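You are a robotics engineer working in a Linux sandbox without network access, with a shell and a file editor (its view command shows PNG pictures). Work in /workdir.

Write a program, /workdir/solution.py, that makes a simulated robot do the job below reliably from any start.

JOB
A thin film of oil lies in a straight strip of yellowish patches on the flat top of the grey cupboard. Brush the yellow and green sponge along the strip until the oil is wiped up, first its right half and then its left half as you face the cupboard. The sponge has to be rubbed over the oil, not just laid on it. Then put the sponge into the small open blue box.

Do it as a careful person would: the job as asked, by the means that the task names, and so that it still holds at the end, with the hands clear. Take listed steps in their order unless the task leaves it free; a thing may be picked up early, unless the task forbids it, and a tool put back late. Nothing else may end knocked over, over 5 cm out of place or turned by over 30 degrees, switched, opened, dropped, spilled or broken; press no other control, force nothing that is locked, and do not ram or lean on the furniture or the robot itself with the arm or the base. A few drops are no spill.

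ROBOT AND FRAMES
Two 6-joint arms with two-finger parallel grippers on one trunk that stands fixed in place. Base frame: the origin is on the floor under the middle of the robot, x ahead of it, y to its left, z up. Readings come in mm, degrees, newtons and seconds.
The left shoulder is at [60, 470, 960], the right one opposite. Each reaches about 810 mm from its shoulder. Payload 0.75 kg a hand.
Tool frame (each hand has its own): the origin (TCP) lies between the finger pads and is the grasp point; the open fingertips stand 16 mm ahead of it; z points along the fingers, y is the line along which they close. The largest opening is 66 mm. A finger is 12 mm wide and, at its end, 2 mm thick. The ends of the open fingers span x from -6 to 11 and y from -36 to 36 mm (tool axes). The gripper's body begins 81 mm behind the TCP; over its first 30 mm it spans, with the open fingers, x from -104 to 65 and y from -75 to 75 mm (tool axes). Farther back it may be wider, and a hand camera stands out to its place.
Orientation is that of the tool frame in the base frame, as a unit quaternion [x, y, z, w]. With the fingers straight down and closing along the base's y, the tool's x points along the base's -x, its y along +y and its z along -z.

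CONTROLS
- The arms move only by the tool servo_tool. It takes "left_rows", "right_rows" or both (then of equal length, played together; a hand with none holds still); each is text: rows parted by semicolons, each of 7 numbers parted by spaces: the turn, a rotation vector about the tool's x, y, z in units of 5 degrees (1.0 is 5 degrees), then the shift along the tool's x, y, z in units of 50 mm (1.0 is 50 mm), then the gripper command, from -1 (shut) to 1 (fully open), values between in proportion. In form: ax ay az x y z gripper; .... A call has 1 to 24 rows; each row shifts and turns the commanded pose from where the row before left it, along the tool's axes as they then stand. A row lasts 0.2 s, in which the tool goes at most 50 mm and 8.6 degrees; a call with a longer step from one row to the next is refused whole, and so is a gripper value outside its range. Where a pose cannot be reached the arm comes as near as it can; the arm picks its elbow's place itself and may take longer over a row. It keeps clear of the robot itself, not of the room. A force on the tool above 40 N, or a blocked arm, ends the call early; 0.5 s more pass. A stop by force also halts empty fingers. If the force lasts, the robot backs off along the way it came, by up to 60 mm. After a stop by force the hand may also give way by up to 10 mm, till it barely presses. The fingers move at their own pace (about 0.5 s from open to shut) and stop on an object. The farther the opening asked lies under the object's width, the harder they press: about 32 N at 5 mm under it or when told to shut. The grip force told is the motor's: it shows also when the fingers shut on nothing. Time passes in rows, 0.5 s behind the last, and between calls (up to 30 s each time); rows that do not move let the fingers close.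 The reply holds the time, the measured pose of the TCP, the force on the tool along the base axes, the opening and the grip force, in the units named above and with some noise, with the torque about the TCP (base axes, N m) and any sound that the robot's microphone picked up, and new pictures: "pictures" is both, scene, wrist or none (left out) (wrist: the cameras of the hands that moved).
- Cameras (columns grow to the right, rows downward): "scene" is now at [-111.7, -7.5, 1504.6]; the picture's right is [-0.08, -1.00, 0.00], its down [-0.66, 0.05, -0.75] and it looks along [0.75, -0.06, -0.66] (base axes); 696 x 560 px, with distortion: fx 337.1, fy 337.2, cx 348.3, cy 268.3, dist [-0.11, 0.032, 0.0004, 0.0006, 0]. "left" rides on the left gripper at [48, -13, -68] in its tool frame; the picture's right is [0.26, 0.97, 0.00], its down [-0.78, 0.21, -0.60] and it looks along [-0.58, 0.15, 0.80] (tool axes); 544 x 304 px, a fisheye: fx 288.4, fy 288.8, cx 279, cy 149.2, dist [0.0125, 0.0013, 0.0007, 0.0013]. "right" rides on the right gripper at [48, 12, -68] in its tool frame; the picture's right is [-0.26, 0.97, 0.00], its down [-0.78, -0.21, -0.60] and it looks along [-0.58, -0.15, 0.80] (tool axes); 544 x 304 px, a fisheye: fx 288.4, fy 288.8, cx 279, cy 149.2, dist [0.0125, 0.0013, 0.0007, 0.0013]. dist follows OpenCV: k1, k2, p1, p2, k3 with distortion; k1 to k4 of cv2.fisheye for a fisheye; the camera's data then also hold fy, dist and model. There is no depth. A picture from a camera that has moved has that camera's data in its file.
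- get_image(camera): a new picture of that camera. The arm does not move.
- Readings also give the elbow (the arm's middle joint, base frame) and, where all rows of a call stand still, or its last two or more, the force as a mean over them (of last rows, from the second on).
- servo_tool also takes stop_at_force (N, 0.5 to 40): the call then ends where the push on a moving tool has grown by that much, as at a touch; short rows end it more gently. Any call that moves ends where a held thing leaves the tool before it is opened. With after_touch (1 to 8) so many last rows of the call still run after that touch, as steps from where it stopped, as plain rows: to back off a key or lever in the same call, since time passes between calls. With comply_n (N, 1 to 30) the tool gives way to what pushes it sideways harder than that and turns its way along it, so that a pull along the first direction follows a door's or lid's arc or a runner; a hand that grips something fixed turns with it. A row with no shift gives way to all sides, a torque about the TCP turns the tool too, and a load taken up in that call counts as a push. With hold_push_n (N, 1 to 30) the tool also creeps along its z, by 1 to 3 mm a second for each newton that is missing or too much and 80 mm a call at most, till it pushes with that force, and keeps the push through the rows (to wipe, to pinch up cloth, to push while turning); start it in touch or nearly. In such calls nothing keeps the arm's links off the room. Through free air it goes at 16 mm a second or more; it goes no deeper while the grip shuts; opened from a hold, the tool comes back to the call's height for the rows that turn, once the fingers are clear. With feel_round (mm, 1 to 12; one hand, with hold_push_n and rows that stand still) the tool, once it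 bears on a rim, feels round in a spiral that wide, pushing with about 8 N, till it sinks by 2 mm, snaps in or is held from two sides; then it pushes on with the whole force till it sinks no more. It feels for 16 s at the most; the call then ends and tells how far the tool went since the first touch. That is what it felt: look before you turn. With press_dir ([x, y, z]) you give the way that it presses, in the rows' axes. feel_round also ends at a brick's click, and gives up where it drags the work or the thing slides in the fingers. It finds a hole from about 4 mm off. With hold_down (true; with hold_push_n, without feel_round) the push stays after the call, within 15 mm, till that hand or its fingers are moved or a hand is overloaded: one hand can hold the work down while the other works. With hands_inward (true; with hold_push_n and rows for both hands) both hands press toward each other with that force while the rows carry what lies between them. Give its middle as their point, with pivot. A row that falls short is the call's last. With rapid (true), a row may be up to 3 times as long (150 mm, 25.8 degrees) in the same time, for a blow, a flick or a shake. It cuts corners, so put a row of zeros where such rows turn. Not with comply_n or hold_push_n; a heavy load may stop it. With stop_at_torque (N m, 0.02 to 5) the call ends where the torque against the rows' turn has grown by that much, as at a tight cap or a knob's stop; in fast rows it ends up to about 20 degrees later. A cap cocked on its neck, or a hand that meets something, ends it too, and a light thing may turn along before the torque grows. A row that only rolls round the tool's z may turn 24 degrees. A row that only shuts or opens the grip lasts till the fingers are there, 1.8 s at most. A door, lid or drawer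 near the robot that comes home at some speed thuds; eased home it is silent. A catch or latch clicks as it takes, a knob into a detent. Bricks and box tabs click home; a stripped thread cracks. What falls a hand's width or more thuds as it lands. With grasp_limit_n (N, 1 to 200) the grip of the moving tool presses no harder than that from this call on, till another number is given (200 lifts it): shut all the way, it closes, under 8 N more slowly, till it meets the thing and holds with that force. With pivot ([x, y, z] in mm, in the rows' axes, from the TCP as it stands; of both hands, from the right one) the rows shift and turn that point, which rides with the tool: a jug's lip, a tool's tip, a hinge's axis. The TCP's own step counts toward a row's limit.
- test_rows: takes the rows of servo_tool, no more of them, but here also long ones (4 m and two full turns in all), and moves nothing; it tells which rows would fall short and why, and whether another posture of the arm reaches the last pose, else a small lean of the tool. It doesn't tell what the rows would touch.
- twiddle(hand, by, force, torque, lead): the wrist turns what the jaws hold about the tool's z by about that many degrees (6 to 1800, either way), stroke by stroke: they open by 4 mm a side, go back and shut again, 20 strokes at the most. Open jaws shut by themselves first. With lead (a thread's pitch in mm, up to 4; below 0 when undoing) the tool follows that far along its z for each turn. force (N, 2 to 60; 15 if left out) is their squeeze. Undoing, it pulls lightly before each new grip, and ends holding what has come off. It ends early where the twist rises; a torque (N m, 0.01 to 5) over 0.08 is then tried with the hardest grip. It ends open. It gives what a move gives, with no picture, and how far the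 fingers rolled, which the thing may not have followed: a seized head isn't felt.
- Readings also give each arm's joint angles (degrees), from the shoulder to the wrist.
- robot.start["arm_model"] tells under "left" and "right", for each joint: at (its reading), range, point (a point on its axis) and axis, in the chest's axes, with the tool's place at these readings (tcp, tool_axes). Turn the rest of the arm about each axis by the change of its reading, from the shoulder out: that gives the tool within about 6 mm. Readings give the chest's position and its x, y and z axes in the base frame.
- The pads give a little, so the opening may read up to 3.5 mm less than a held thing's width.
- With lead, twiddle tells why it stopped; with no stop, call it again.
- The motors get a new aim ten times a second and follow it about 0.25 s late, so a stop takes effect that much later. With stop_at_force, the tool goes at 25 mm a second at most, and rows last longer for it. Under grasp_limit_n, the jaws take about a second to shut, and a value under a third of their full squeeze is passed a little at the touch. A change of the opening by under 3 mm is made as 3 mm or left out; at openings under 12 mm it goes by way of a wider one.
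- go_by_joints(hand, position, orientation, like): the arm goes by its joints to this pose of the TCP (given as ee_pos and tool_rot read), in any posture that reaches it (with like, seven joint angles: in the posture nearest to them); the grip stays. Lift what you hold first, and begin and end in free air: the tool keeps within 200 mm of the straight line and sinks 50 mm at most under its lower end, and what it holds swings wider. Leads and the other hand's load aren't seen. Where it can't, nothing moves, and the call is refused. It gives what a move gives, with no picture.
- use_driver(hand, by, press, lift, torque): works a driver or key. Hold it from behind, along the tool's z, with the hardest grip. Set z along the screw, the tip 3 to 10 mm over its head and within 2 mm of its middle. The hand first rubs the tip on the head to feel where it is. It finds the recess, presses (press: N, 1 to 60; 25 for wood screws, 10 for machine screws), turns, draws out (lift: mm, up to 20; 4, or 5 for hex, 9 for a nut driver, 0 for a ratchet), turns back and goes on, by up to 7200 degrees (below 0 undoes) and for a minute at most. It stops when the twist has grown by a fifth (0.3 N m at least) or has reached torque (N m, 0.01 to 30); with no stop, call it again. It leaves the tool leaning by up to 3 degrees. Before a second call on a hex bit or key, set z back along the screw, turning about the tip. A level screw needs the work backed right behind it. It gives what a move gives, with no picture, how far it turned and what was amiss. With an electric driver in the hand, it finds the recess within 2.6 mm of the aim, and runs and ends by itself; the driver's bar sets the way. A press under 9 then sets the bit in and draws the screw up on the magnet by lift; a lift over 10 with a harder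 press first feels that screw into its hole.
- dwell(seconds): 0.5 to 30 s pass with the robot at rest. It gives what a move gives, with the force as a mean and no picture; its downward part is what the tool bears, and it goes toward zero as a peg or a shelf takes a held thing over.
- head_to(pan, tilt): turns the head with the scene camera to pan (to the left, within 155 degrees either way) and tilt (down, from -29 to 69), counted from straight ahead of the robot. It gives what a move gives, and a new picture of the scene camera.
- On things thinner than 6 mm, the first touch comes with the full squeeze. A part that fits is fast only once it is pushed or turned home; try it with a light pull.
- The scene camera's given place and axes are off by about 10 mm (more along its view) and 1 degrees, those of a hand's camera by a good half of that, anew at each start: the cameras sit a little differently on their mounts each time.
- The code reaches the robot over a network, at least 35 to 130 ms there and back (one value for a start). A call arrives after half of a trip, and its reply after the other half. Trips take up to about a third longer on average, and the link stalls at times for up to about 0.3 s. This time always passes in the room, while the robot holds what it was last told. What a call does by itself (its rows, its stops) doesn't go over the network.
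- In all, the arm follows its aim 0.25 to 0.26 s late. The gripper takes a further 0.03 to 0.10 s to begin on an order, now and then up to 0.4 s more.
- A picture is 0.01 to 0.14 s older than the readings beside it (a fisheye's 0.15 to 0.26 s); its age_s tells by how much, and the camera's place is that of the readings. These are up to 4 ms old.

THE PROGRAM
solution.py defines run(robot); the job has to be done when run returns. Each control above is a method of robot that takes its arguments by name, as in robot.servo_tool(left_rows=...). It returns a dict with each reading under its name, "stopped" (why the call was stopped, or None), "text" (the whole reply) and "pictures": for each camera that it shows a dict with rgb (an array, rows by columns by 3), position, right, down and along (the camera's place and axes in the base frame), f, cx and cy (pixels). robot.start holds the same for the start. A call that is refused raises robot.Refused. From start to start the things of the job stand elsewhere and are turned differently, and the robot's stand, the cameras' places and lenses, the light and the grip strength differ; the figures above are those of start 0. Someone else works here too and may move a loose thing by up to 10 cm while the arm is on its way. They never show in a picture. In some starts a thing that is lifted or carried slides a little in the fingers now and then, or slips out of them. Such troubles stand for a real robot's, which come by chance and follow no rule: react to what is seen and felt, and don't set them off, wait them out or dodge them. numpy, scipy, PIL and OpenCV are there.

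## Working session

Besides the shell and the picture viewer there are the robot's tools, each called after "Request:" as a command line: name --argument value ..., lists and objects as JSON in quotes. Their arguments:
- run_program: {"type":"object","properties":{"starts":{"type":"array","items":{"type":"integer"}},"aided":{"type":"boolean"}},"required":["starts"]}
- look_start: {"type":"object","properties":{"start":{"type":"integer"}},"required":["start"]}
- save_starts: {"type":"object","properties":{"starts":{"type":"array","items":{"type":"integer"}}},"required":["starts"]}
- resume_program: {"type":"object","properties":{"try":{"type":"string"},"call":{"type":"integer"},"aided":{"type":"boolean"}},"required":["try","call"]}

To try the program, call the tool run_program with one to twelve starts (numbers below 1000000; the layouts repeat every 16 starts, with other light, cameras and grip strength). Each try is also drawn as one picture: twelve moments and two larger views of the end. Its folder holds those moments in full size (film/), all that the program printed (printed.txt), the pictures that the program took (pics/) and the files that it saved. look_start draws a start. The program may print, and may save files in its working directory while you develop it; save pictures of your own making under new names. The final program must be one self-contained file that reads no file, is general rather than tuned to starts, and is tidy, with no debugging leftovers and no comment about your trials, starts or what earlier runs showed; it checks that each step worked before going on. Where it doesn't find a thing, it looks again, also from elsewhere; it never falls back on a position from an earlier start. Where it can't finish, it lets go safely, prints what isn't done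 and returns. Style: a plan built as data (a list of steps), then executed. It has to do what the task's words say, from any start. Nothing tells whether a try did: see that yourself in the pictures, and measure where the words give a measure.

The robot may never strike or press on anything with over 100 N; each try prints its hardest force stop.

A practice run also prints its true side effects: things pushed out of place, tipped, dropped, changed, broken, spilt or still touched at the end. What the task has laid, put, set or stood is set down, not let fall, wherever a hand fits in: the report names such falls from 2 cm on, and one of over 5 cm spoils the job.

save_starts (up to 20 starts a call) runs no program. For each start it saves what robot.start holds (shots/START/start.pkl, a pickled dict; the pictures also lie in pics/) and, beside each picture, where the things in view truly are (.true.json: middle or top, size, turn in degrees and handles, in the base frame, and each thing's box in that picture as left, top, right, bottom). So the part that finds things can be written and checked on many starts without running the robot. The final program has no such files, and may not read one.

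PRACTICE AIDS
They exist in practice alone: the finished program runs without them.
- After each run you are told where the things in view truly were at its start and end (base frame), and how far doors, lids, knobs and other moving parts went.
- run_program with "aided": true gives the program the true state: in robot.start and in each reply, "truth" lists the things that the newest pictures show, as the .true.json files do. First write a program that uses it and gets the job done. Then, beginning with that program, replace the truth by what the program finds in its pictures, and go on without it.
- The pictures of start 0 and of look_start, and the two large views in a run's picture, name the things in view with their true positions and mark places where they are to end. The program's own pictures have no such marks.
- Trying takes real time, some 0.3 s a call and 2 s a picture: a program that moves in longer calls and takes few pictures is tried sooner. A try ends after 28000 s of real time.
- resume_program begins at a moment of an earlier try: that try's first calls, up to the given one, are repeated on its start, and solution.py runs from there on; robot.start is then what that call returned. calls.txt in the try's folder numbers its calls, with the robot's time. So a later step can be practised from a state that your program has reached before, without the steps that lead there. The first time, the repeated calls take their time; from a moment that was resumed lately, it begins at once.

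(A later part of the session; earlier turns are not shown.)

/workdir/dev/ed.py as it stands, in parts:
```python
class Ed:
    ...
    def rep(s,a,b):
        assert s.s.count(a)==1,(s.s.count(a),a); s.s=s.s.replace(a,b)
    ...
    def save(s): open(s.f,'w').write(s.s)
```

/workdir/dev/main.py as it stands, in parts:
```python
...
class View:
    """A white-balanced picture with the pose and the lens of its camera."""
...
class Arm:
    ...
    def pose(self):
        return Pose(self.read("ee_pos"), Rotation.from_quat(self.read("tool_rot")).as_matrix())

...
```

```bash
cd /workdir; ls; ls dev; wc -l dev/main.py; sed -n 1,330p dev/main.py
```

```text
dev
pics
runs
shots
solution.py
start0
a.png
b.png
calls.py
cam.py
core1.py
e1.py
e2.py
e3.py
e4.py
e5.py
e6.py
e7.py
e8.py
ed.py
fing.py
g0.py
g1.py
h1.py
h2.py
ld.py
lib0.py
m0.png
m1.png
m2.png
m3.png
main.py
montage.py
sheet.py
t1.py
t10.py
t11.py
t12.py
t13.py
t14.py
t2.py
t3.py
t4.py
t5.py
t6.py
t7.py
t8.py
t9.py
tops.png
v.py
vis0.py
926 dev/main.py
"""Wipe a strip of oil off the cupboard with the sponge, then put the sponge into the blue box.

The right hand takes the sponge across its width and wipes the right half. The left hand takes it
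over across its thickness, which leaves the fingers room to open inside the box, wipes the left
half and stands it in the box. Lengths are in mm, angles in degrees and forces in N.
"""
import re
from collections import namedtuple
from itertools import product

import cv2
import numpy as np
from scipy.ndimage import map_coordinates, median_filter
from scipy.optimize import least_squares
from scipy.spatial.transform import Rotation


class Setback(Exception):
    """An action did not go as meant; its step may be tried again."""


# ---------------------------------------------------------------- geometry

UP = np.array([0.0, 0.0, 1.0])


def turn(vector):
    return cv2.Rodrigues(np.radians(np.array(vector, float)))[0]


def rx(angle):
    return turn([angle, 0, 0])


def ry(angle):
    return turn([0, angle, 0])


def rz(angle):
    return turn([0, 0, angle])


def unit(v):
    return v / (np.linalg.norm(v, axis=-1, keepdims=True) + 1e-12)


def bearing(v):
    return np.degrees(np.arctan2(v[1], v[0]))


class Pose:
    """A frame with origin p and axes R. Calling it maps points out of that frame."""

    def __init__(self, p=(0, 0, 0), R=np.eye(3)):
        self.p, self.R = np.array(p, float), R

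    def __matmul__(self, other):
        return Pose(self.p + self.R @ other.p, self.R @ other.R)

    def __call__(self, points):
        return np.asarray(points, float) @ self.R.T + self.p

    def inverse(self):
        return Pose(-self.R.T @ self.p, self.R.T)

    def moved(self, shift):
        return Pose(self.p + shift, self.R)

    def turned(self, R, pivot):
        return Pose(pivot + R @ (self.p - pivot), R @ self.R)

    def swing_to(self, other):
        return Rotation.from_matrix(self.R.T @ other.R).as_rotvec(degrees=True)

    def gap(self, other):
        return np.linalg.norm(other.p - self.p), np.linalg.norm(self.swing_to(other))

    def toward(self, other, share):
        return Pose(self.p + share * (other.p - self.p), self.R @ turn(share * self.swing_to(other)))

    def steps_to(self, other, longest, widest):
        distance, angle = self.gap(other)
        count = int(max(distance / longest, angle / widest)) + 1
        return [self.toward(other, (i + 1) / count) for i in range(count)]


class Block:
    """The shape of a thing: a block with rounded corners, about its middle, with z up."""

    def __init__(self, name, size, radius, bevel=0.0, lying=np.eye(3)):
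        half, arc, corner = np.array(size) / 2, np.radians(np.linspace(0, 90, 5)), []
        for slope in np.radians([0, 45, 90] if bevel else [0]):
            r = radius - bevel * (1 - np.cos(slope))
            corner += [half + [r * np.cos(a) - radius, r * np.sin(a) - radius, bevel * (np.sin(slope) - 1)]
                       for a in arc]
        self.name = name
        self.points = np.vstack([np.array(corner) * signs for signs in product((-1, 1), repeat=3)]) @ lying.T
        self.half = self.points.max(0)
        self.lattice = np.array(list(product(np.linspace(-1, 1, 5), repeat=3))) * self.half


# ---------------------------------------------------------------- the things and the hands

CUPBOARD_HEIGHT = 900.0
BOX_WALL = 3.0
BOX = Block("box", (130, 100, 80), 5)
FLAT, ON_SIDE, ON_END = SPONGE = [Block("sponge", (94, 64, 31), 7.4, 1.5, lying)
                                  for lying in (np.eye(3), rx(90), ry(90))]

FULL_OPENING = 66.0
FINGERTIP = np.array([5.0, 0.0, 15.3])
# Edges of a finger as its hand's camera sees them: from, to (y from the pad outward), samples.
FINGER_EDGES = [((14.95, 12.9, -10.0), (9.85, 2.0, 15.3), 20),
                ((9.8, 0.0, 15.3), (0.0, 0.0, 15.3), 12),
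                ((0.0, 0.0, 15.3), (-13.9, 3.66, -25.0), 20)]
# Cross-sections of a finger: z, least x, greatest x, thickness.
FINGER_SECTIONS = [(16, 0, 10, 2), (3, -4, 13, 8), (-10, -9, 15, 13), (-22, -13, 17, 17),
                   (-35, -17, 19, 20), (-50, -20, 20, 20), (-65, -20, 20, 20)]
# The gripper's rail, its camera and the bracket opposite the camera.
HAND_BODY = np.array([*product((-30, 30), range(-75, 76, 30), (-81, -130)),
                      *product((42, 65), (-24, 0, 24), (-64, -88)),
                      *product((-104, -65), (-24, 0, 24), (-95, -140))], float)


def pointing(tip, tilt, camera_ahead=False, roll=0.0):
    """The tool's pose with its fingertips at tip, pointing down and by tilt toward +x."""
    R = rx(-roll) @ ry(180 - tilt) @ rz(180 * camera_ahead)
    return Pose(tip - R @ FINGERTIP, R)


# How each hand holds the sponge: the way it lies, the tool's pose in its frame, the opening.
Grasp = namedtuple("Grasp", "block hold opening")
GRASPS = {"right": Grasp(FLAT, pointing([0, 0, -5], 35, True), 35.0),
          "left": Grasp(ON_SIDE, pointing([-18, 0, 6], 25), 14.0)}
# The sponge is as wide as the open hand, so the rolled hand lowers one finger beside it, moves
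# over until the other finger is past the far side, and straightens: tip y, tip z, roll, pace.
ROLL_IN = [(5, 51, 11, 20), (5, 33, 11, 6), (5, 19, 11, 4), (-2, 19, 11, 2), (-3.5, 11, 0, 2.5)]
HANDOVER = Pose([430, 0, 160], rz(139) @ ry(12) @ rx(-53))
FLAT_TO_SIDE = Pose(R=rz(180) @ rx(-90))
# A stroke: the sponge's angle to the strip, and how far its middle overruns the first and last patch.
STROKES = {"right": (0, 50, 8, 4), "left": (-135, 45, 45, 9)}
# The passes of one wipe: the share of the stroke's length, and the offset across the strip.
PASSES = [(0.8, 0), (0.85, 6), (0.95, -6), (1.0, 0)]
RELEASE_OPENING = 40.0


# ---------------------------------------------------------------- vision

OIL_CELL = 2.5
# pose is where the camera sees a thing; level is that pose with the camera's error of aim taken out.
Sighting = namedtuple("Sighting", "block pose level misfit")


def camera_pose(picture):
    axes = np.array([picture["right"], picture["down"], picture["along"]], float).T
    return Pose(picture["position"], Rotation.from_matrix(axes).as_matrix())


def sample(image, uv):
    return map_coordinates(image, [uv[..., 1], uv[..., 0]], order=1, mode="nearest")


def sharpest(images, uv, across, reach):
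    """Slide each point along its direction onto the sharpest edge within reach."""
    step = across[:, None]
    probe = uv[:, None] + step * np.arange(-reach, reach, 0.1)[:, None]
    contrast = sum((sample(image, probe + step) - sample(image, probe - step))**2 for image in images)
    return probe[np.arange(len(uv)), contrast.argmax(1)]


def grown(mask, pixels):
    return cv2.dilate(mask.astype(np.uint8), np.ones((2 * pixels + 1,) * 2, np.uint8)) > 0


class View:
    """A white-balanced picture with the pose and the lens of its camera."""

    def __init__(self, picture, pose):
        self.pose = pose
        self.fisheye = picture.get("model") == "fisheye"
        self.K = np.array([[picture["f"], 0, picture["cx"]],
                           [0, picture.get("fy", picture["f"]), picture["cy"]], [0, 0, 1.0]])
        self.dist = np.array(picture.get("dist", np.zeros(5)), float)
        self.rgb = cv2.GaussianBlur(np.asarray(picture["rgb"], np.float32), (0, 0), 0.9)
        some = self.rgb[::4, ::4].reshape(-1, 3)
        grey = some[(some.min(1) > 45) & (some.min(1) > 0.72 * some.max(1)) & (some.max(1) < 245)]
        if len(grey) > 100:
            self.rgb /= np.median(grey / grey.mean(1, keepdims=True), axis=0)

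    def lens(self, X):
        k = self.dist
        if self.fisheye:
            r = np.hypot(X[..., 0], X[..., 1]) + 1e-12
            t = np.arctan2(r, X[..., 2])
            scale = t * (1 + k[0] * t**2 + k[1] * t**4 + k[2] * t**6 + k[3] * t**8) / r
            x, y = X[..., 0] * scale, X[..., 1] * scale
        else:
            depth = np.maximum(X[..., 2], 1.0)
            a, b = X[..., 0] / depth, X[..., 1] / depth
            r = a * a + b * b
            scale = 1 + k[0] * r + k[1] * r**2 + k[4] * r**3
            x = a * scale + 2 * k[2] * a * b + k[3] * (r + 2 * a * a)
            y = b * scale + k[2] * (r + 2 * b * b) + 2 * k[3] * a * b
        return np.stack([self.K[0, 0] * x + self.K[0, 2], self.K[1, 1] * y + self.K[1, 2]], -1)

    def project(self, points):
        return self.lens(self.pose.inverse()(points))

    def rays(self, uv):
        model = cv2.fisheye if self.fisheye else cv2
        xy = model.undistortPoints(np.array(uv, float).reshape(-1, 1, 2), self.K, self.dist)[:, 0]
        return unit(np.c_[xy, np.ones(len(xy))] @ self.pose.R.T)

    def at_height(self, uv, z):
        rays = self.rays(uv)
        return self.pose.p + rays * (z - self.pose.p[2]) / np.minimum(rays[:, 2:], -1e-3)

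    def in_frame(self, uv):
        return ((uv > 3) & (uv < np.array(self.rgb.shape[1::-1]) - 4)).all(-1)

    def tint(self, name):
        """How strongly each pixel has the thing's colours."""
        r, g, b = np.moveaxis(self.rgb, 2, 0)
        return (b - np.maximum(r, g)) / (b + 12) if name == "box" else (g - b) / (g + 12)

    def mask(self, name):
        r, g, tint = self.rgb[..., 0], self.rgb[..., 1], self.tint(name)
        if name == "box":
            found = tint > 0.33
        else:
            found = ((tint > 0.12) & (g - r > 0.12 * (g + 12))) | ((tint > 0.26) & (r < 1.3 * g))
        found = cv2.morphologyEx(found.astype(np.uint8), cv2.MORPH_CLOSE, np.ones((3, 3)))
        return cv2.morphologyEx(found, cv2.MORPH_OPEN, np.ones((3, 3)))

    def outlines(self, name, darkest=0.0):
        """Edge points of the largest regions in the thing's colours, but for those against the dark."""
        contours, _ = cv2.findContours(self.mask(name), cv2.RETR_EXTERNAL, cv2.CHAIN_APPROX_NONE)
        tint, light = self.tint(name), self.rgb.max(2)
        for contour in sorted(contours, key=cv2.contourArea, reverse=True)[:6]:
            uv = contour[:, 0].astype(float)
            outward = unit(np.roll(uv, -3, 0) - np.roll(uv, 3, 0))[:, ::-1] * [-1, 1]
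            beside = sample(light, uv + 4 * outward)
            usable = self.in_frame(uv) & (beside >= darkest * np.percentile(beside, 75))
            edge = sharpest([tint], uv, outward, 2.4)[usable]
            if len(edge) >= 40:
                yield edge[::1 + len(edge) // 300]

    def silhouette(self, points):
        drawn = np.zeros(self.rgb.shape[:2], np.uint8)
        uv = np.clip(self.project(points), -5000, 5000).round().astype(np.int32)
        return cv2.fillConvexPoly(drawn, cv2.convexHull(uv), 1) > 0

    def shows(self, name, points, least):
        """Whether the thing's colours fill that share of the points' silhouette and stay within it."""
        mask, inside = self.mask(name), self.silhouette(points)
        filled, strayed = mask[inside].sum(), mask[grown(inside, 20) & ~grown(inside, 2)].sum()
        debug('shows', name, int(inside.sum()), int(filled), int(strayed))
        return filled > least * inside.sum() and strayed < 0.01 * inside.sum()


def fit_block(view, edge, block, guess, doubt, pivot=None):
    """Fit a block's silhouette to edge points. doubt: of three shifts, and three turns about pivot."""
    rays = view.rays(edge)
    ahead = unit(rays.mean(0))
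    side = unit(np.cross(view.pose.R[:, 1], ahead))
    axes = np.c_[side, np.cross(ahead, side), ahead]

    def flat(X):
        X = X @ axes
        return X[:, :2] / np.maximum(X[:, 2:], 0.05 * np.linalg.norm(X, axis=1, keepdims=True)) * view.K[0, 0]

    def poses(x):
        level = guess.moved(x[:3])
        return level.turned(turn(x[3:]), level.p if pivot is None else pivot), level

    def outside(x):
        points = flat(poses(x)[0](block.points) - view.pose.p)
        hull = points[cv2.convexHull(points.astype(np.float32), returnPoints=False)[:, 0]]
        normals = unit(np.roll(hull, -1, 0) - hull)[:, ::-1] * [1, -1]
        return (seen @ normals.T - (hull * normals).sum(1)).max(1)

    def cost(x, scale):
        d = outside(x)
        return scale * np.r_[np.sign(d) * np.sqrt(np.log1p((d / scale)**2) * 100 / len(d)), x / doubt]

    seen, x = flat(rays), np.zeros(6)
    for scale in (4.0, 1.0):
        x = least_squares(cost, x, args=(scale,), max_nfev=30, ftol=1e-4, x_scale=5.0).x
    return Sighting(block, *poses(x), np.minimum(np.abs(outside(x)), 3).mean())


def find_block(view, blocks, top):
    """The best sighting of one of the blocks resting on the cupboard's top, or None."""
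    sightings, mask = [], view.mask(blocks[0].name)
    for edge, block in product(view.outlines(blocks[0].name, darkest=0.55), blocks):
        height = top + block.half[2]
        middle = view.at_height(edge.mean(0), height)[0]
        size = np.ptp(edge, axis=0).max() / np.ptp(view.project(middle + block.points), axis=0).max()
        if not (200 < middle[0] < 850 and abs(middle[1]) < 620 and 0.4 < size < 2.5):
            continue
        for heading in range(0, 180, 45):
            fit = fit_block(view, edge, block, Pose(middle, rz(heading)), [500, 500, 5, 1, 1, 500])
            resting = Pose(view.at_height(view.project(fit.pose.p), height)[0], rz(bearing(fit.pose.R[:, 0])))
            filled = mask[view.silhouette(fit.pose(block.points))]
            if fit.misfit < 1.2 and abs(fit.pose.p[2] - height) < 50 and filled.sum() > 0.55 * len(filled):
                sightings.append(fit._replace(pose=resting, level=resting))
    return min(sightings, key=lambda sighting: sighting.misfit, default=None)


def oil_map(view, top):
    """Points on the top, how much yellower each is than its surroundings, and which are in view."""
    x, y = np.mgrid[250:800:OIL_CELL, -450:550:OIL_CELL]
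    points = np.dstack([x, y, np.full(x.shape, top)])
    uv = view.project(points)
    r, g, b = (sample(c, uv) + 5 for c in np.moveaxis(view.rgb, 2, 0))
    covered = grown(view.mask("sponge") | view.mask("box"), 3)
    bare = view.in_frame(uv) & (sample(covered.astype(float), uv) == 0) & (g > 0.5 * np.median(g))
    yellow = cv2.GaussianBlur(np.log((r + g) / 2 / b) * bare, (0, 0), 1.6)
    yellow -= cv2.resize(median_filter(yellow[::4, ::4], 11), yellow.shape[::-1])
    return points, yellow * bare, bare


def find_strip(view, top):
    """The middles of the longest straight row of oil patches, from right to left, or None."""
    points, yellow, _ = oil_map(view, top)
    count, labels, stats, _ = cv2.connectedComponentsWithStats((yellow > 0.1).astype(np.uint8))
    patches = np.array([points[labels == i].mean(0) for i in range(1, count)
                        if stats[i, 4] * OIL_CELL**2 > 180 and stats[i, 2:4].max() * OIL_CELL < 70])
    best = []
    for first, second in product(patches, repeat=2):
```

```bash
cd /workdir; sed -n 330,640p dev/main.py
```

```text
    for first, second in product(patches, repeat=2):
        if second[1] <= first[1]:
            continue
        along, aside, _ = Pose(first, rz(bearing(second - first))).inverse()(patches).T
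        row = [i for i in np.argsort(along) if along[i] > -1 and abs(aside[i]) < 15]
        row = np.split(row, np.flatnonzero(np.diff(along[row]) > 75) + 1)[0]
        best = max(best, patches[row], key=len)
    return best if len(best) >= 3 else None


def seat_camera(view, mount, opening):
    """A hand camera's true place on its hand, from the fingers' edges, and the share that match."""
    points, along = [], []
    for a, b, count in FINGER_EDGES:
        a, b = np.array(a), np.array(b)
        points.append(a + (b - a) * np.linspace(0.1, 0.9, count)[:, None] + [0, opening / 2, 0])
        along.append(np.tile(unit(b - a), (count, 1)))
    points = np.vstack(points + [p * [1, -1, 1] for p in points])
    along = np.vstack(along + [a * [-1, 1, -1] for a in along])

    def drawn(x):
        to_camera = (mount @ Pose(x[:3], turn(x[3:]))).inverse()
        uv = view.lens(to_camera(points))
        return uv, unit(view.lens(to_camera(points + 0.1 * along)) - uv)[:, ::-1] * [-1, 1]

    def cost(x, edge, across):
        return np.r_[((drawn(x)[0] - edge) * across).sum(1), x / [12, 12, 15, 1, 1, 1]]

    light = np.log(view.rgb.max(2) + 30)
    shifts = np.mgrid[-15:15.1:0.75, -15:15.1:0.75, -21:21.1:1.5].reshape(3, -1).T
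    uv, step = view.lens(mount.inverse()(points[::3]) - shifts[:, None]), 2.5 * drawn(np.zeros(6))[1][::3]
    score = np.tanh((sample(light, uv + step) - sample(light, uv - step)) / 0.2).mean(1)
    x = np.r_[shifts[score.argmax()], 0, 0, 0]
    for reach in (4, 3, 2):
        uv, across = drawn(x)
        edge = sharpest(np.moveaxis(view.rgb, 2, 0), uv, across, reach)
        result = least_squares(cost, x, args=(edge, across), loss="soft_l1", f_scale=0.5)
        x = result.x
    return mount @ Pose(x[:3], turn(x[3:])), np.mean(np.abs(result.fun[:-6]) < 0.8)


# ---------------------------------------------------------------- arms

class Arm:
    """One arm with its gripper and camera. Paths are lists of joint angles."""

    ROLL_LIMIT = 173.0

    def __init__(self, robot, side, readings):
        self.robot, self.side, self.readings, self.grasp = robot, side, readings, GRASPS[side]
        model = robot.start["arm_model"][side]
        chain = np.array([model["point"][1], model["point"][3], model["point"][5], model["tcp"]], float)
        self.shoulder = chain[0] + robot.start["chest position"]
        self.upper, self.fore, self.hand = np.linalg.norm(np.diff(chain, axis=0), axis=1)
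        self.span = self.upper + self.fore - 6
        self.sense = np.zeros(6)
        self.opening = FULL_OPENING
        self.hold = None
        self.given_mount = self.pose.inverse() @ camera_pose(robot.start["pictures"][side])
        self.mount, self.mount_match = self.given_mount, 0.0

    def read(self, name):
        return np.array(self.readings[f"{self.side}_{name}"], float)

    @property
    def pose(self):
        return Pose(self.read("ee_pos"), Rotation.from_quat(self.read("tool_rot")).as_matrix())

    def holds(self):
        if self.read("grasp_force") < 1.2:
            self.hold = None
        return self.hold is not None

    def forward(self, q):
        upper, fore = rz(q[0]) @ ry(q[1]), rz(q[0]) @ ry(q[1] + q[2])
        R = fore @ rz(q[3]) @ ry(q[4]) @ rz(q[5])
        return Pose(self.shoulder + upper[:, 2] * self.upper + fore[:, 2] * self.fore + R[:, 2] * self.hand, R)

    def wrist(self, pose):
        return pose.p - pose.R[:, 2] * self.hand - self.shoulder

    def joints(self, pose, roll_near=0.0):
        """The joint angles that come nearest to a pose."""
        wrist = self.wrist(pose)
        a, b, d = self.upper, self.fore, min(np.linalg.norm(wrist), self.span)
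        bend, inner, rise = np.degrees(np.arccos(np.clip(
            [(d * d - a * a - b * b) / (2 * a * b), (d * d + a * a - b * b) / (2 * a * d), unit(wrist)[2]], -1, 1)))
        M = (rz(bearing(wrist)) @ ry(rise - inner + bend)).T @ pose.R
        roll = roll_near + (bearing(M[2] * [-1, 1, 1]) - roll_near + 180) % 360 - 180
        return np.array([bearing(wrist), rise - inner, bend, bearing(M[:, 2]),
                         np.degrees(np.arccos(np.clip(M[2, 2], -1, 1))),
                         np.clip(roll, -self.ROLL_LIMIT, self.ROLL_LIMIT)])

    def ease(self, pose):
        """What a pose leaves of the arm's reach and of the wrist's range; below 0 it can't be taken."""
        q = self.joints(pose)
        return min(self.span - np.linalg.norm(self.wrist(pose)), 130 - abs(q[3]), q[4] - 10, 123 - q[4])

    def reaching(self, pose, pivot, bottom=None, bend=45):
        """The pose, leaned about the pivot till the elbow keeps that bend; its lowest point at bottom."""
        axis, bulk = unit(np.cross(pivot - self.shoulder, UP)), self.bulk()
        for angle in range(0, 37, 3):
            leaned = pose.turned(turn(angle * axis), pivot)
            if bottom is not None:
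                leaned = leaned.moved(UP * (bottom - leaned(bulk)[:, 2].min()))
            if np.linalg.norm(self.wrist(leaned)) < (self.upper + self.fore) * np.cos(np.radians(bend / 2)):
                break
        return leaned

    def fingers(self, opening):
        return np.array([(x, sign * (opening / 2 + thickness), z)
                         for z, *sides, thickness in FINGER_SECTIONS for x in sides for sign in (-1, 1)])

    def load(self):
        return self.hold.inverse()(self.grasp.block.lattice) if self.hold else np.empty((0, 3))

    def bulk(self):
        """Points all over the hand and what it holds, in the tool's frame."""
        return np.vstack([HAND_BODY, self.fingers(self.opening), self.load()])

    def line(self, poses, pace):
        """The path through poses in straight lines, at pace mm a row."""
        path = [self.joints(poses[0])]
        for a, b in zip(poses, poses[1:]):
            for pose in a.steps_to(b, pace, min(7, pace)):
                path.append(self.joints(pose, path[-1][5]))
        return path[1:]

    def arc(self, start, goal):
        """The path on which all joints turn evenly."""
        a, b = self.joints(start), self.joints(goal)
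        return list(np.linspace(a, b, int(max(start.gap(goal)[0] / 28, np.abs(b - a).max() / 7)) + 2)[1:])

    def aim(self, q, sense):
        """The command that gets the joints to q against friction and sag, coming in that sense."""
        reach = np.linalg.norm(self.wrist(self.forward(q))[:2])
        slack = np.array([0.12, reach / 420, 0.45, 0.15, 0.25, 0.18])
        return self.forward(q + slack * sense - [0, reach / 300, 0, 0, 0, 0])

    def play(self, path):
        """Send the start of a path in one call. Gives how many of its points were run, and any stop."""
        q = self.joints(self.pose)
        aims, sense, rows = [self.aim(q, self.sense)], self.sense, []
        for count, (before, after) in enumerate(zip([q] + path, path[:24]), 1):
            sense = np.clip(sense + (after - before) / 0.06, -1, 1)
            for aim in aims[-1].steps_to(self.aim(after, sense), 48, 8.4):
                row = np.r_[aims[-1].swing_to(aim) / 5, aims[-1].inverse()(aim.p) / 50,
                            2 * self.opening / FULL_OPENING - 1]
                rows.append((" ".join(f"{value:.5f}" for value in row), count, sense))
                aims.append(aim)
        rows = rows[:24]
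        reply = self.robot.servo_tool(**{f"{self.side}_rows": "; ".join(row[0] for row in rows)})
        self.readings.update(reply)
        _, count, self.sense = rows[-1]
        if reply["stopped"]:
            told = re.search(r"row (\d+)", reply["stopped"])
            count, self.sense = rows[:int(told[1])][-1][1] - 1 if told else 0, np.zeros(6)
        return count, reply["stopped"]

    def follow(self, path):
        """Run a path to its end. It goes on after a stop that is not from meeting anything: a soft
        load may be reported lost while it is held, and a stretched arm's friction reads as force."""
        path, stops = path + path[-1:], []
        while path:
            count, stopped = self.play(path)
            path = path[count:]
            if self.hold and not self.holds():
                raise Setback("the sponge slipped out of the fingers")
            if stopped:
                stuck = sum(np.linalg.norm(self.pose.p - earlier) < 2 for earlier in stops)
                friction = "force" in stopped and self.joints(self.pose)[2] < 55 and not stuck
                if not (friction or "left the tool" in stopped) or len(stops) > 20:
                    raise Setback(stopped)
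                stops.append(self.pose.p)

    def slide(self, *goals, pace=12):
        self.follow(self.line([self.pose, *goals], pace))

    def set_opening(self, opening):
        self.opening, self.hold = opening, None
        self.follow([self.joints(self.pose)] * 4)

    def open_fully(self):
        """The fingers may stop a little short of the full opening; then they take a new run-up."""
        for _ in range(8):
            if self.read("width") >= FULL_OPENING - 0.05:
                return
            if self.opening == FULL_OPENING:
                self.set_opening(FULL_OPENING - 5)
            self.set_opening(FULL_OPENING)

    def take(self, sponge):
        """Close the fingers on the sponge, whose frame is given."""
        hold = sponge.inverse() @ self.pose
        self.set_opening(self.grasp.opening)
        self.hold = hold
        return self.holds()

    def view(self):
        picture = self.robot.get_image(camera=self.side)["pictures"][self.side]
        if self.mount_match < 0.95 and self.read("width") > FULL_OPENING - 2:
            mount, match = seat_camera(View(picture, Pose()), self.given_mount, self.read("width"))
            debug('seat', self.side, mount.p, match)
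            if match > max(self.mount_match, 0.7):
                self.mount, self.mount_match = mount, match
        return View(picture, self.pose @ self.mount, self.pose.p)


# ---------------------------------------------------------------- the job

def outside(sighting, points):
    """How far the points stay outside a thing."""
    return (np.abs(sighting.level.inverse()(points)) - sighting.block.half).max(1).min()


def corners(sighting):
    return sighting.level(sighting.block.points)


class Job:
    """What is known of the scene, and the actions and checks that the plan is made of."""

    def __init__(self, robot):
        readings = dict(robot.start)
        self.robot = robot
        self.arms = {side: Arm(robot, side, readings) for side in ("right", "left")}
        self.top = CUPBOARD_HEIGHT
        self.box = self.sponge = self.strip = None
        self.head_error, self.anchors = Pose(), {}
        self.wipes = {"right": 0, "left": 0}

    # Looking.

    def scene(self):
        picture = self.robot.get_image(camera="scene")["pictures"]["scene"]
        return View(picture, camera_pose(picture) @ self.head_error)

    def viewpoints(self):
        """Views of the cupboard's top: from the head, then from the free hands."""
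        yield self.scene()
        for pan, tilt in ((-15, 52), (15, 52), (0, 45)):
            self.robot.head_to(pan=pan, tilt=tilt)
            yield self.scene()
        for arm in self.arms.values():
            if not arm.holds():
                for share in (0.6, 0.1):
                    self.aim_camera(arm, np.array([480, share * arm.shoulder[1], self.top]), 340)
                    view = arm.view()
                    self.park(arm)
                    yield view

    def search(self, name, finder):
        for view in self.viewpoints():
            found = finder(view)
            if found is not None:
                debug('found', name, found)
                return found
        raise Setback(f"the {name} is nowhere to be seen")

    def locate(self, blocks):
        return self.search(blocks[0].name, lambda view: find_block(view, blocks, self.top))

    def box_stays(self):
        return self.scene().shows("box", corners(self.box), 0.3)

    def aim_camera(self, arm, target, distance):
        R = rz(bearing(target - arm.shoulder)) @ ry(180)
        self.travel(arm, arm.reaching(Pose(target - R @ arm.mount(UP * distance), R), target))

    def close_look(self, arm, expected, leeway):
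        """Measure a thing on the top with a hand's camera; it has to be where it is expected."""
        view = arm.view()
        for edge in view.outlines(expected.block.name):
            fit = fit_block(view, edge, expected.block, expected.level, [500, 500, 8, 3, 3, 30], arm.pose.p)
            slant = np.linalg.norm(fit.level.swing_to(fit.pose)[:2])
            debug('close', fit, 'tip', (fit.pose.inverse() @ arm.pose)(FINGERTIP), 'slant', fit.level.swing_to(fit.pose))
            if fit.misfit < 1.5 and max(expected.pose.gap(fit.pose)) < leeway and slant < 14:
                return fit
        raise Setback(f"the {expected.block.name} is no longer where it was")

    def align_head(self, seen, measured):
        """Correct the top's height and the head camera's pose by what a hand's camera has measured."""
        view = self.scene()
        if not view.shows(seen.block.name, corners(seen), 0.2):
            return False
        given = view.pose @ self.head_error.inverse()
        self.anchors[seen.block.name] = given, measured, view.project(seen.level.p)
        self.top = np.mean([thing.level.p[2] - thing.block.half[2] for _, thing, _ in self.anchors.values()])

        def cost(x):
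            error = Pose(x[:3], turn(x[3:]))
            misses = [view.lens((camera @ error).inverse()([*thing.level.p[:2], self.top + thing.block.half[2]])) - uv
                      for camera, thing, uv in self.anchors.values()]
            return np.r_[np.ravel(misses), x / [10, 10, 15, 1, 1, 1]]

        x = least_squares(cost, np.zeros(6)).x
        self.head_error = Pose(x[:3], turn(x[3:]))
        if self.strip is not None:
            pixels = view.project(self.strip)
            view.pose = given @ self.head_error
            self.strip = view.at_height(pixels, self.top)
        debug('aligned', x, self.top, self.strip)
        return True

    # Moving about.

    def room(self, points):
        """How far the points stay off the top and the things on it."""
        things = [thing for thing in (self.box, self.sponge) if thing]
        return min([points[:, 2].min() - self.top] + [outside(thing, points) for thing in things])
```

```bash
cd /workdir; sed -n 640,1100p dev/main.py
```

```text
    def travel(self, arm, goal):
        """Go to a pose, rising as high as it takes to pass over everything."""
        if arm.ease(goal) < 0:
            raise Setback(f"the {arm.side} arm cannot reach {goal.p.round()}")
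        if max(arm.pose.gap(goal)) < 10:
            return
        bulk = arm.bulk()
        for height in self.top + np.arange(0, 241, 20):
            up, over = (end.moved(UP * max(height - end.p[2], 0)) for end in (arm.pose, goal))
            arc = arm.arc(up, over)
            if all(self.room(arm.forward(q)(bulk)) > 20 for q in [arm.joints(up)] + arc):
                break
        arm.follow(arm.line([arm.pose, up], 15) + arc + arm.line([over, goal], 15))

    def park(self, *arms):
        """Take empty hands out of the head camera's view of the top."""
        for arm in arms or self.arms.values():
            if not arm.holds():
                self.travel(arm, Pose(arm.shoulder + [240, 0, 200], ry(180)))

    # Steps and their checks.

    def survey(self):
        left = self.arms["left"]
        self.robot.head_to(pan=0, tilt=45)
        for arm in self.arms.values():
            arm.view()
        self.park()
        self.box = self.locate([BOX])
        self.aim_camera(left, self.box.level.p, 240)
        if not self.align_head(self.box, self.close_look(left, self.box, 70)):
            raise Setback("the box moved while it was measured")
        self.park()
        self.box = self.locate([BOX])
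        self.strip = self.search("oil", lambda view: find_strip(view, self.top))

    def surveyed(self):
        return self.strip is not None

    def fetch(self, side):
        """Get the sponge into that hand, from wherever it is."""
        for _ in range(6):
            if self.holds(side):
                return
            if self.holds("right"):
                self.hand_over()
            else:
                self.pick_up([self.arms[name] for name in (side, "right")])
        raise Setback(f"the sponge does not get into the {side} hand")

    def holds(self, side):
        return self.arms[side].holds()

    def pick_up(self, arms):
        """Pick the sponge off the top or, where none of the arms can, shift it so that one can."""
        def hover(arm, frame):
            return frame.moved(UP * 80) @ arm.grasp.hold

        self.park()
        seen = self.sponge = self.locate(SPONGE)
        options = [(arm, seen.level @ Pose(R=rz(half_turn))) for arm, half_turn in product(arms, (0, 180))]
        options = [(arm, frame) for arm, frame in options if arm.grasp.block is seen.block
                   and frame.R[:, 0] @ (frame.p - arm.shoulder) >= 0
                   and arm.ease(frame.moved(UP * 30) @ arm.grasp.hold) > 5]
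        if not options:
            return self.drag(seen)
        arm, frame = options[0]
        arm.open_fully()
        self.travel(arm, arm.reaching(hover(arm, frame), frame.p, bend=35))
        sponge = self.close_look(arm, seen._replace(pose=frame, level=frame), 50)
        self.align_head(seen, sponge)

        tip, tilt = arm.grasp.hold(FINGERTIP), arm.grasp.hold.R
        away = np.sign(frame.R[:, 1] @ (arm.shoulder - frame.p)) or 1
        for y, z, roll, pace in (ROLL_IN if seen.block is FLAT else [(0, 45, 0, 20)]) + [(0, 0, 0, 4)] * 2:
            R = rx(-away * roll) @ tilt
            arm.slide(sponge.pose @ Pose(tip + [0, away * y, z] - R @ FINGERTIP, R), pace=pace)
            sponge = self.close_look(arm, sponge, 15)
        miss = (sponge.pose.inverse() @ arm.pose)(FINGERTIP) - tip
        if np.linalg.norm(miss) > 10 or not arm.take(sponge.pose):
            raise Setback("the fingers did not get round the sponge")
        self.sponge = None
        arm.slide(arm.pose.moved(UP * 45), pace=8)

    def drag(self, sponge):
        raise Setback("cannot reach the sponge")

    def hand_over(self):
        """Pass the sponge from the right hand to the left, above the top."""
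        right, left = self.arms["right"], self.arms["left"]
        place = HANDOVER.moved(UP * self.top)
        self.travel(right, place @ right.hold)
        sponge = right.pose @ right.hold.inverse() @ Pose([0, 0, -6]) @ FLAT_TO_SIDE
        left.open_fully()
        self.travel(left, sponge @ left.grasp.hold @ Pose([45, 0, -85]))
        for stand_off in (45, 0, None):
            view = left.view()
            view.pose = sponge.inverse() @ view.pose
            fits = [fit_block(view, edge, ON_SIDE, Pose(), [12, 12, 12, 6, 6, 6]) for edge in view.outlines("sponge")]
            fits = [fit for fit in fits if fit.misfit < 2.4 and max(Pose().gap(fit.pose)) < 35]
            if not fits:
                raise Setback("the left hand does not see the sponge")
            debug('handover', fits[0].pose.p, Pose().swing_to(fits[0].pose), fits[0].misfit)
            sponge = sponge @ fits[0].pose
            if stand_off is not None:
                left.slide(sponge @ left.grasp.hold @ Pose([0, 0, -stand_off]), pace=8)
        if not left.take(sponge):
            raise Setback("the left hand missed the sponge")
        right.open_fully()
        right.slide(right.pose @ Pose([0, 0, -90]), pace=8)
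        self.park(right)

    def half(self, side):
        count = len(self.strip)
        return self.strip[:(count + 1) // 2] if side == "right" else self.strip[count // 2:]

    def stroke(self, arm, press):
        """The two ends of a stroke over the arm's half of the strip, in reach and clear of the box."""
        patches, along = self.half(arm.side), unit(self.strip[-1] - self.strip[0])
        angle, before, beyond, _ = STROKES[arm.side]
        bulk = arm.bulk()

        def ends(patch, way, overrun):
            for swerve, cut in product(range(-60, 61, 15), (0, 15, 30, 45)):
                frame = Pose(patch + way * (overrun - cut), rz(bearing(along) + angle + swerve))
                pose = arm.reaching(frame @ arm.hold, frame.p, self.top - press, bend=30)
                if arm.ease(pose) > 0 and abs(arm.joints(pose)[5]) < 165:
                    yield pose, abs(swerve) / 10 + (cut / 10)**2 + pose.gap(frame @ arm.hold)[1] / 2

        def cost(pair):
            (first, first_cost), (last, last_cost) = pair
            if abs(arm.joints(first)[5] - arm.joints(last)[5]) > 120:
                return np.inf
            room = min(outside(self.box, pose(bulk)) for pose in [first] + first.steps_to(last, 30, 20))
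            return first_cost + last_cost + max(20 - room, 0) if room > 3 else np.inf

        best = min(product(ends(patches[0], -along, before), ends(patches[-1], along, beyond)), key=cost, default=None)
        if best is None or cost(best) == np.inf:
            raise Setback(f"the {arm.side} hand has no room to wipe")
        debug('stroke', [(p.p.round().tolist(), round(c, 1)) for p, c in best], cost(best))
        return best[0][0], best[1][0]

    def wipe(self, side):
        self.fetch(side)
        arm = self.arms[side]
        self.hold_aside(arm)
        if not self.box_stays():
            self.box = self.locate([BOX])
        first, last = self.stroke(arm, STROKES[side][3] + min(3 * self.wipes[side], 9))
        across = np.cross(unit(last.p - first.p), UP)
        turning_points = [first.toward(last, part).moved(across * offset)
                          for share, offset in PASSES for part in (share, 0)]
        self.travel(arm, arm.reaching(first, first.p, self.top + 25, bend=30))
        arm.slide(first, *turning_points, first.moved(UP * 40), pace=10)
        self.wipes[side] += 1

    def hold_aside(self, arm):
        """Hold the sponge so high over the strip that the head camera sees under it."""
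        spot = self.half(arm.side)[0] - [25, 20, 0]
        frame = Pose(spot, rz(bearing(self.strip[-1] - self.strip[0]) + STROKES[arm.side][0]))
        self.travel(arm, arm.reaching(frame @ arm.hold, spot, self.top + 95))

    def wiped(self, side):
        """Whether that half has been rubbed and shows no oil; if it is partly hidden, rubbed twice."""
        if not self.wipes[side]:
            return False
        self.park()
        for arm in self.arms.values():
            if arm.holds():
                self.hold_aside(arm)
        points, yellow, bare = oil_map(self.scene(), self.top)
        spots = (np.linalg.norm(points[:, :, None] - self.half(side), axis=3) < 21).any(2)
        debug('oil', side, '%.3f' % yellow[spots].max(), bare[spots].mean())
        return yellow[spots].max() < 0.022 and (bare[spots].all() or self.wipes[side] > 1)

    def way_into_box(self, arm):
        """The poses from above the rim down to the floor that leave the most room to the walls."""
        floor, into_box = self.top + BOX_WALL, self.box.level.inverse()
        inner = np.vstack([arm.fingers(RELEASE_OPENING), arm.load()])

        def room(pose):
            x, y, z = into_box(pose(inner)).T
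            walls = np.minimum(BOX.half[0] - np.abs(x), BOX.half[1] - np.abs(y)) - BOX_WALL
            return min(np.maximum(walls, z - BOX.half[2]).min(), outside(self.box, pose(HAND_BODY)))

        ways = []
        for half_turn, bend, swerve, x, y in product((0, 180), (42, 32, 22), range(-16, 17, 8), (0, 4, 8), range(-8, 9, 4)):
            frame = self.box.level @ Pose(R=rz(half_turn)) @ Pose([x, y, 0], rz(swerve))
            way = [arm.reaching(frame @ arm.hold, frame.p, floor + height, bend) for height in (95, 70, 45, 20, -6)]
            if all(arm.ease(pose) > 0 and abs(arm.joints(pose)[5]) < 165 for pose in (way[0], way[-1])):
                ways.append((min(map(room, way)) - way[-1].gap(frame @ arm.hold)[1] / 10 + (bend - 42) / 7, way, (half_turn, bend, swerve, x, y)))
        least, way, _ = max(ways, key=lambda option: option[0], default=(-np.inf, None, None))
        debug('way', least, _)
        if least < -3:
            raise Setback("the left hand cannot get into the box")
        return way

    def stow(self):
        self.fetch("left")
        arm = self.arms["left"]
        self.hold_aside(arm)
        self.box = self.locate([BOX])
        way = self.way_into_box(arm)
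        self.travel(arm, way[0])
        arm.slide(way[0])
        if not self.box_stays():
            raise Setback("the box moved")
        for pose in way[1:]:
            arm.slide(pose, pace=6)
            debug('down', arm.pose.p - pose.p, arm.read('contact_force'), arm.view() and '')
        arm.set_opening(RELEASE_OPENING)
        arm.slide(*way[-2::-1], pace=8)

    def stowed(self):
        """Whether the sponge shows within the box's rim, and nowhere beyond it."""
        if self.holds("left") or self.holds("right"):
            return False
        self.park()
        self.box = self.locate([BOX])
        return self.scene().shows("sponge", corners(self.box)[BOX.points[:, 2] > 0], 0.03)

    def back_off(self):
        """After a setback, draw the empty hands back from whatever they are near."""
        for arm in self.arms.values():
            if not arm.holds() and np.linalg.norm(arm.pose.p - arm.shoulder - [240, 0, 200]) > 30:
                arm.set_opening(max(arm.opening, RELEASE_OPENING))
                if arm.grasp.block is FLAT:
                    arm.open_fully()
                arm.slide(arm.pose.moved(UP * 40 - arm.pose.R[:, 2] * 20), pace=6)
        self.park()

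    def let_go(self):
        """Set the sponge down on the strip, if a hand holds it, and take the hands away."""
        for arm in self.arms.values():
            if arm.holds():
                spot = self.stroke(arm, 0)[0]
                self.travel(arm, arm.reaching(spot, spot.p, self.top + 25))
                arm.slide(spot, pace=6)
                arm.open_fully()
        self.back_off()


# ---------------------------------------------------------------- the plan

Step = namedtuple("Step", "name action check arguments")
PLAN = [
    Step("find the box and the oil", Job.survey, Job.surveyed, ()),
    Step("pick up the sponge", Job.fetch, Job.holds, ("right",)),
    Step("wipe the right half of the strip", Job.wipe, Job.wiped, ("right",)),
    Step("pass the sponge to the left hand", Job.fetch, Job.holds, ("left",)),
    Step("wipe the left half of the strip", Job.wipe, Job.wiped, ("left",)),
    Step("put the sponge into the box and take the hands away", Job.stow, Job.stowed, ()),
]
ATTEMPTS = 3


def perform(job, step):
    """Repeat a step's action until its check passes; False if it never does."""
    set_back = False
    for attempt in range(ATTEMPTS + 1):
        try:
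            if set_back:
                set_back = False
                job.back_off()
            if step.check(job, *step.arguments):
                return True
            if attempt < ATTEMPTS:
                debug('==', step.name)
                step.action(job, *step.arguments)
        except (Setback, job.robot.Refused) as reason:
            print(f"Setback in '{step.name}': {reason}")
            set_back = True
    return False


def run(robot):
    job = Job(robot)
    for index, step in enumerate(PLAN):
        if not perform(job, step):
            try:
                job.let_go()
            except (Setback, robot.Refused) as reason:
                print(f"Could not clear the hands: {reason}")
            print("Not done: " + "; ".join(step.name for step in PLAN[index:]))
            return
    print("Done: the oil is wiped up and the sponge is in the box.")
```

```bash
cd /workdir; cat dev/h2.py; cat dev/ed.py; cat dev/ld.py; cat dev/sheet.py; cat dev/calls.py
```

```text
import pickle, time
np.set_printoptions(precision=1,suppress=True,linewidth=250)
class Log:
    def __init__(s,robot):
        s.r=robot; s.log=[('start',{},robot.start)]; s.start=robot.start; s.Refused=robot.Refused; s.truth={}
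    def __getattr__(s,n):
        def f(**k):
            o=getattr(s.r,n)(**k); s.log.append((n,k,o))
            for t in o.get('truth') or []: s.truth[t['name'].split()[-1]]=t
            if o.get('stopped'): print('   STOP',len(s.log)-1,o['stopped'][:90],o.get('left_grasp_force'),o.get('right_grasp_force'))
            return o
        return f
_R=None; _D=[]
def debug(*a):
    def f(x):
        if isinstance(x,Sighting):
            t=_R.truth.get(x.block.name)
            return '%s%s %s hd %.1f mis %.2f'%(x.block.name,int(x.block.half[2]),x.level.p,bearing(x.level.R[:,0]),x.misfit)+(' ERR %s'%(x.level.p-t['centre']) if t else '')
        if isinstance(x,np.ndarray) and x.ndim==2: return str(x[:,:2].round().astype(int).tolist())
        if isinstance(x,float): return '%.2f'%x
        return str(x)
    _D.append('[%d] '%(len(_R.log)-1)+' '.join(map(f,a)))
_print=print
def print(*a):
    _print(*a); debug('>>',*a)
_run=run
def run(robot):
    global _R
    _R=Log(robot); _D.clear()
    try: globals().get('exp',_run)(_R)
    finally:
        pickle.dump(_R.log,open('log.pkl','wb')); open('debug.txt','w').write('\n'.join(_D)+'\n')
_J=None
_init=Job.__init__
def _i(s,r):
    global _J; _J=s; _init(s,r)
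Job.__init__=_i
def closeup():
    if _J.strip is not None and not _J.holds('right') and not _J.holds('left'):
        A=_J.arms['right']; _J.aim_camera(A,_J.strip.mean(0),230); A.view(); debug('closeup'); _J.park()
def exp(r):
    _run(r); closeup()
class Ed:
    def __init__(s,f='dev/main.py'): s.f=f; s.s=open(f).read()
    def rep(s,a,b):
        assert s.s.count(a)==1,(s.s.count(a),a); s.s=s.s.replace(a,b)
    def cut(s,a,b,new):
        assert s.s.count(a)==1,(s.s.count(a),a); i=s.s.index(a); j=s.s.index(b,i+1); s.s=s.s[:i]+new+s.s[j:]
    def save(s): open(s.f,'w').write(s.s)
import pickle,json,glob,sys,time,numpy as np
np.set_printoptions(precision=1,suppress=True,linewidth=200)
exec(open('/workdir/dev/main.py').read())
debug=print
def runlog(n,s='*'): return pickle.load(open(sorted(glob.glob('/workdir/runs/%03d_start%s'%(n,s)))[0]+'/log.pkl','rb'))
def tyaw(t):
    if 'yaw' in t: return (t['yaw']+90)%180
    c=np.array(t['corners'])[:,:2]; e=max((c[1]-c[0],c[2]-c[1]),key=np.linalg.norm); return bearing(e)%180
from PIL import Image
def draw(v,name,f=None,centre=None,w=50,k=4,rgb=None):
    im=(255*(np.clip(v.rgb,0,255)/255)**.7).astype(np.uint8)
    im=cv2.resize(im,None,fx=k,fy=k,interpolation=cv2.INTER_CUBIC)
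    if f is not None:
        h=cv2.convexHull(((v.project(f.pose(f.block.points))+.5)*k).astype(np.int32)); cv2.polylines(im,[h],True,(255,255,255),1)
    for e in v.outlines(name):
        for u in e: cv2.circle(im,tuple(((u+.5)*k).astype(int).tolist()),1,(255,0,0),-1)
    if centre is None: return im
    c=v.project(centre)*k
    return cv2.getRectSubPix(im,(2*w*k,2*w*k),(float(c[0]),float(c[1])))
def sheet(ims,n,name='dev/a.png'):
    ims=list(ims)
    while len(ims)%n: ims.append(ims[0]*0)
    Image.fromarray(np.vstack([np.hstack(ims[i:i+n]) for i in range(0,len(ims),n)])).save(name)
import pickle,sys,numpy as np,cv2,glob
from PIL import Image
d=sorted(glob.glob('runs/%03d_start%s'%(int(sys.argv[1].split('/')[0]),(sys.argv[1]+'/*').split('/')[1])))[0]; cam=sys.argv[2]
L=pickle.load(open(d+'/log.pkl','rb'))
sel=[int(a) for a in sys.argv[3].split(',')] if len(sys.argv)>3 and ',' in sys.argv[3] else range(*(map(int,sys.argv[3].split(':')) if len(sys.argv)>3 else (1,len(L))))
ims=[]
for i in sel:
    if i>=len(L): break
    for k,p in (L[i][2].get('pictures') or {}).items():
        if cam=='all' or k==cam or (cam=='hand' and k!='scene'):
            im=p['rgb'].copy()
            if k=='scene':
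                sys.path.insert(0,'dev'); from cam import proj
                c=proj(p,[[470,40,940]])[0].astype(int); w=int(p['f']*.5); h=w*304//544
                im=cv2.getRectSubPix(im,(2*w,2*h),(float(c[0]),float(c[1]))); im=cv2.resize((255*(im/255.)**.7).astype(np.uint8),(544,304),interpolation=cv2.INTER_CUBIC)
            cv2.putText(im,f'{i} {k}',(5,20),0,.7,(255,255,0),2); ims.append(im)
n=3 if len(ims)<=9 else 4
while len(ims)%n: ims.append(ims[0]*0)
im=np.vstack([np.hstack(ims[i:i+n]) for i in range(0,len(ims),n)])
if n==4: im=cv2.resize(im,None,fx=.7,fy=.7,interpolation=cv2.INTER_AREA)
Image.fromarray(im).save('dev/a.png')
exec(open('dev/ld.py').read())
L=runlog(int(sys.argv[1]),sys.argv[2]); side=sys.argv[3]
for i in range(int(sys.argv[4]),min(int(sys.argv[5]),len(L))):
    n,k,o=L[i]
    if side+'_rows' in k: print(i,len(k[side+'_rows'].split(';')),o['time'],o[side+'_ee_pos'],o[side+'_joint angles'],o[side+'_contact_force'],o[side+'_width'],o[side+'_grasp_force'],(o['stopped'] or '')[:60])
```

```bash
cd /workdir; python3 - <<'E'
import sys; sys.path.insert(0,'dev')
from ed import Ed
e=Ed(); e.rep("View(picture, self.pose @ self.mount, self.pose.p)","View(picture, self.pose @ self.mount)"); e.save()
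E
cat dev/main.py dev/h2.py > solution.py; python3 -m pyflakes solution.py 2>&1 | head
```

```text
python3.13: No module named pyflakes
```

Request:
run_program --starts '[0]' --aided true

```text
start 0: the program ran to its end; ended at 228 s after 103 calls; force stops 0; side effects: none; picture: runs/012_start0/film.png
truly, at the start (base frame, mm): sponge middle [417.0, -277.0, 916.0]; sample box middle [483.0, 262.0, 940.0], turned -15.0 degrees
truly, at the end (base frame, mm): sponge middle [513.0, 30.0, 932.0]; sample box middle [483.0, 262.0, 940.0], turned -15.0 degrees
   STOP 32 stopped in row 2 (right hand): the held thing left the tool; the commanded pose is now the 0.0 8.9
Not done: wipe the left half of the strip; put the sponge into the box and take the hands away
```

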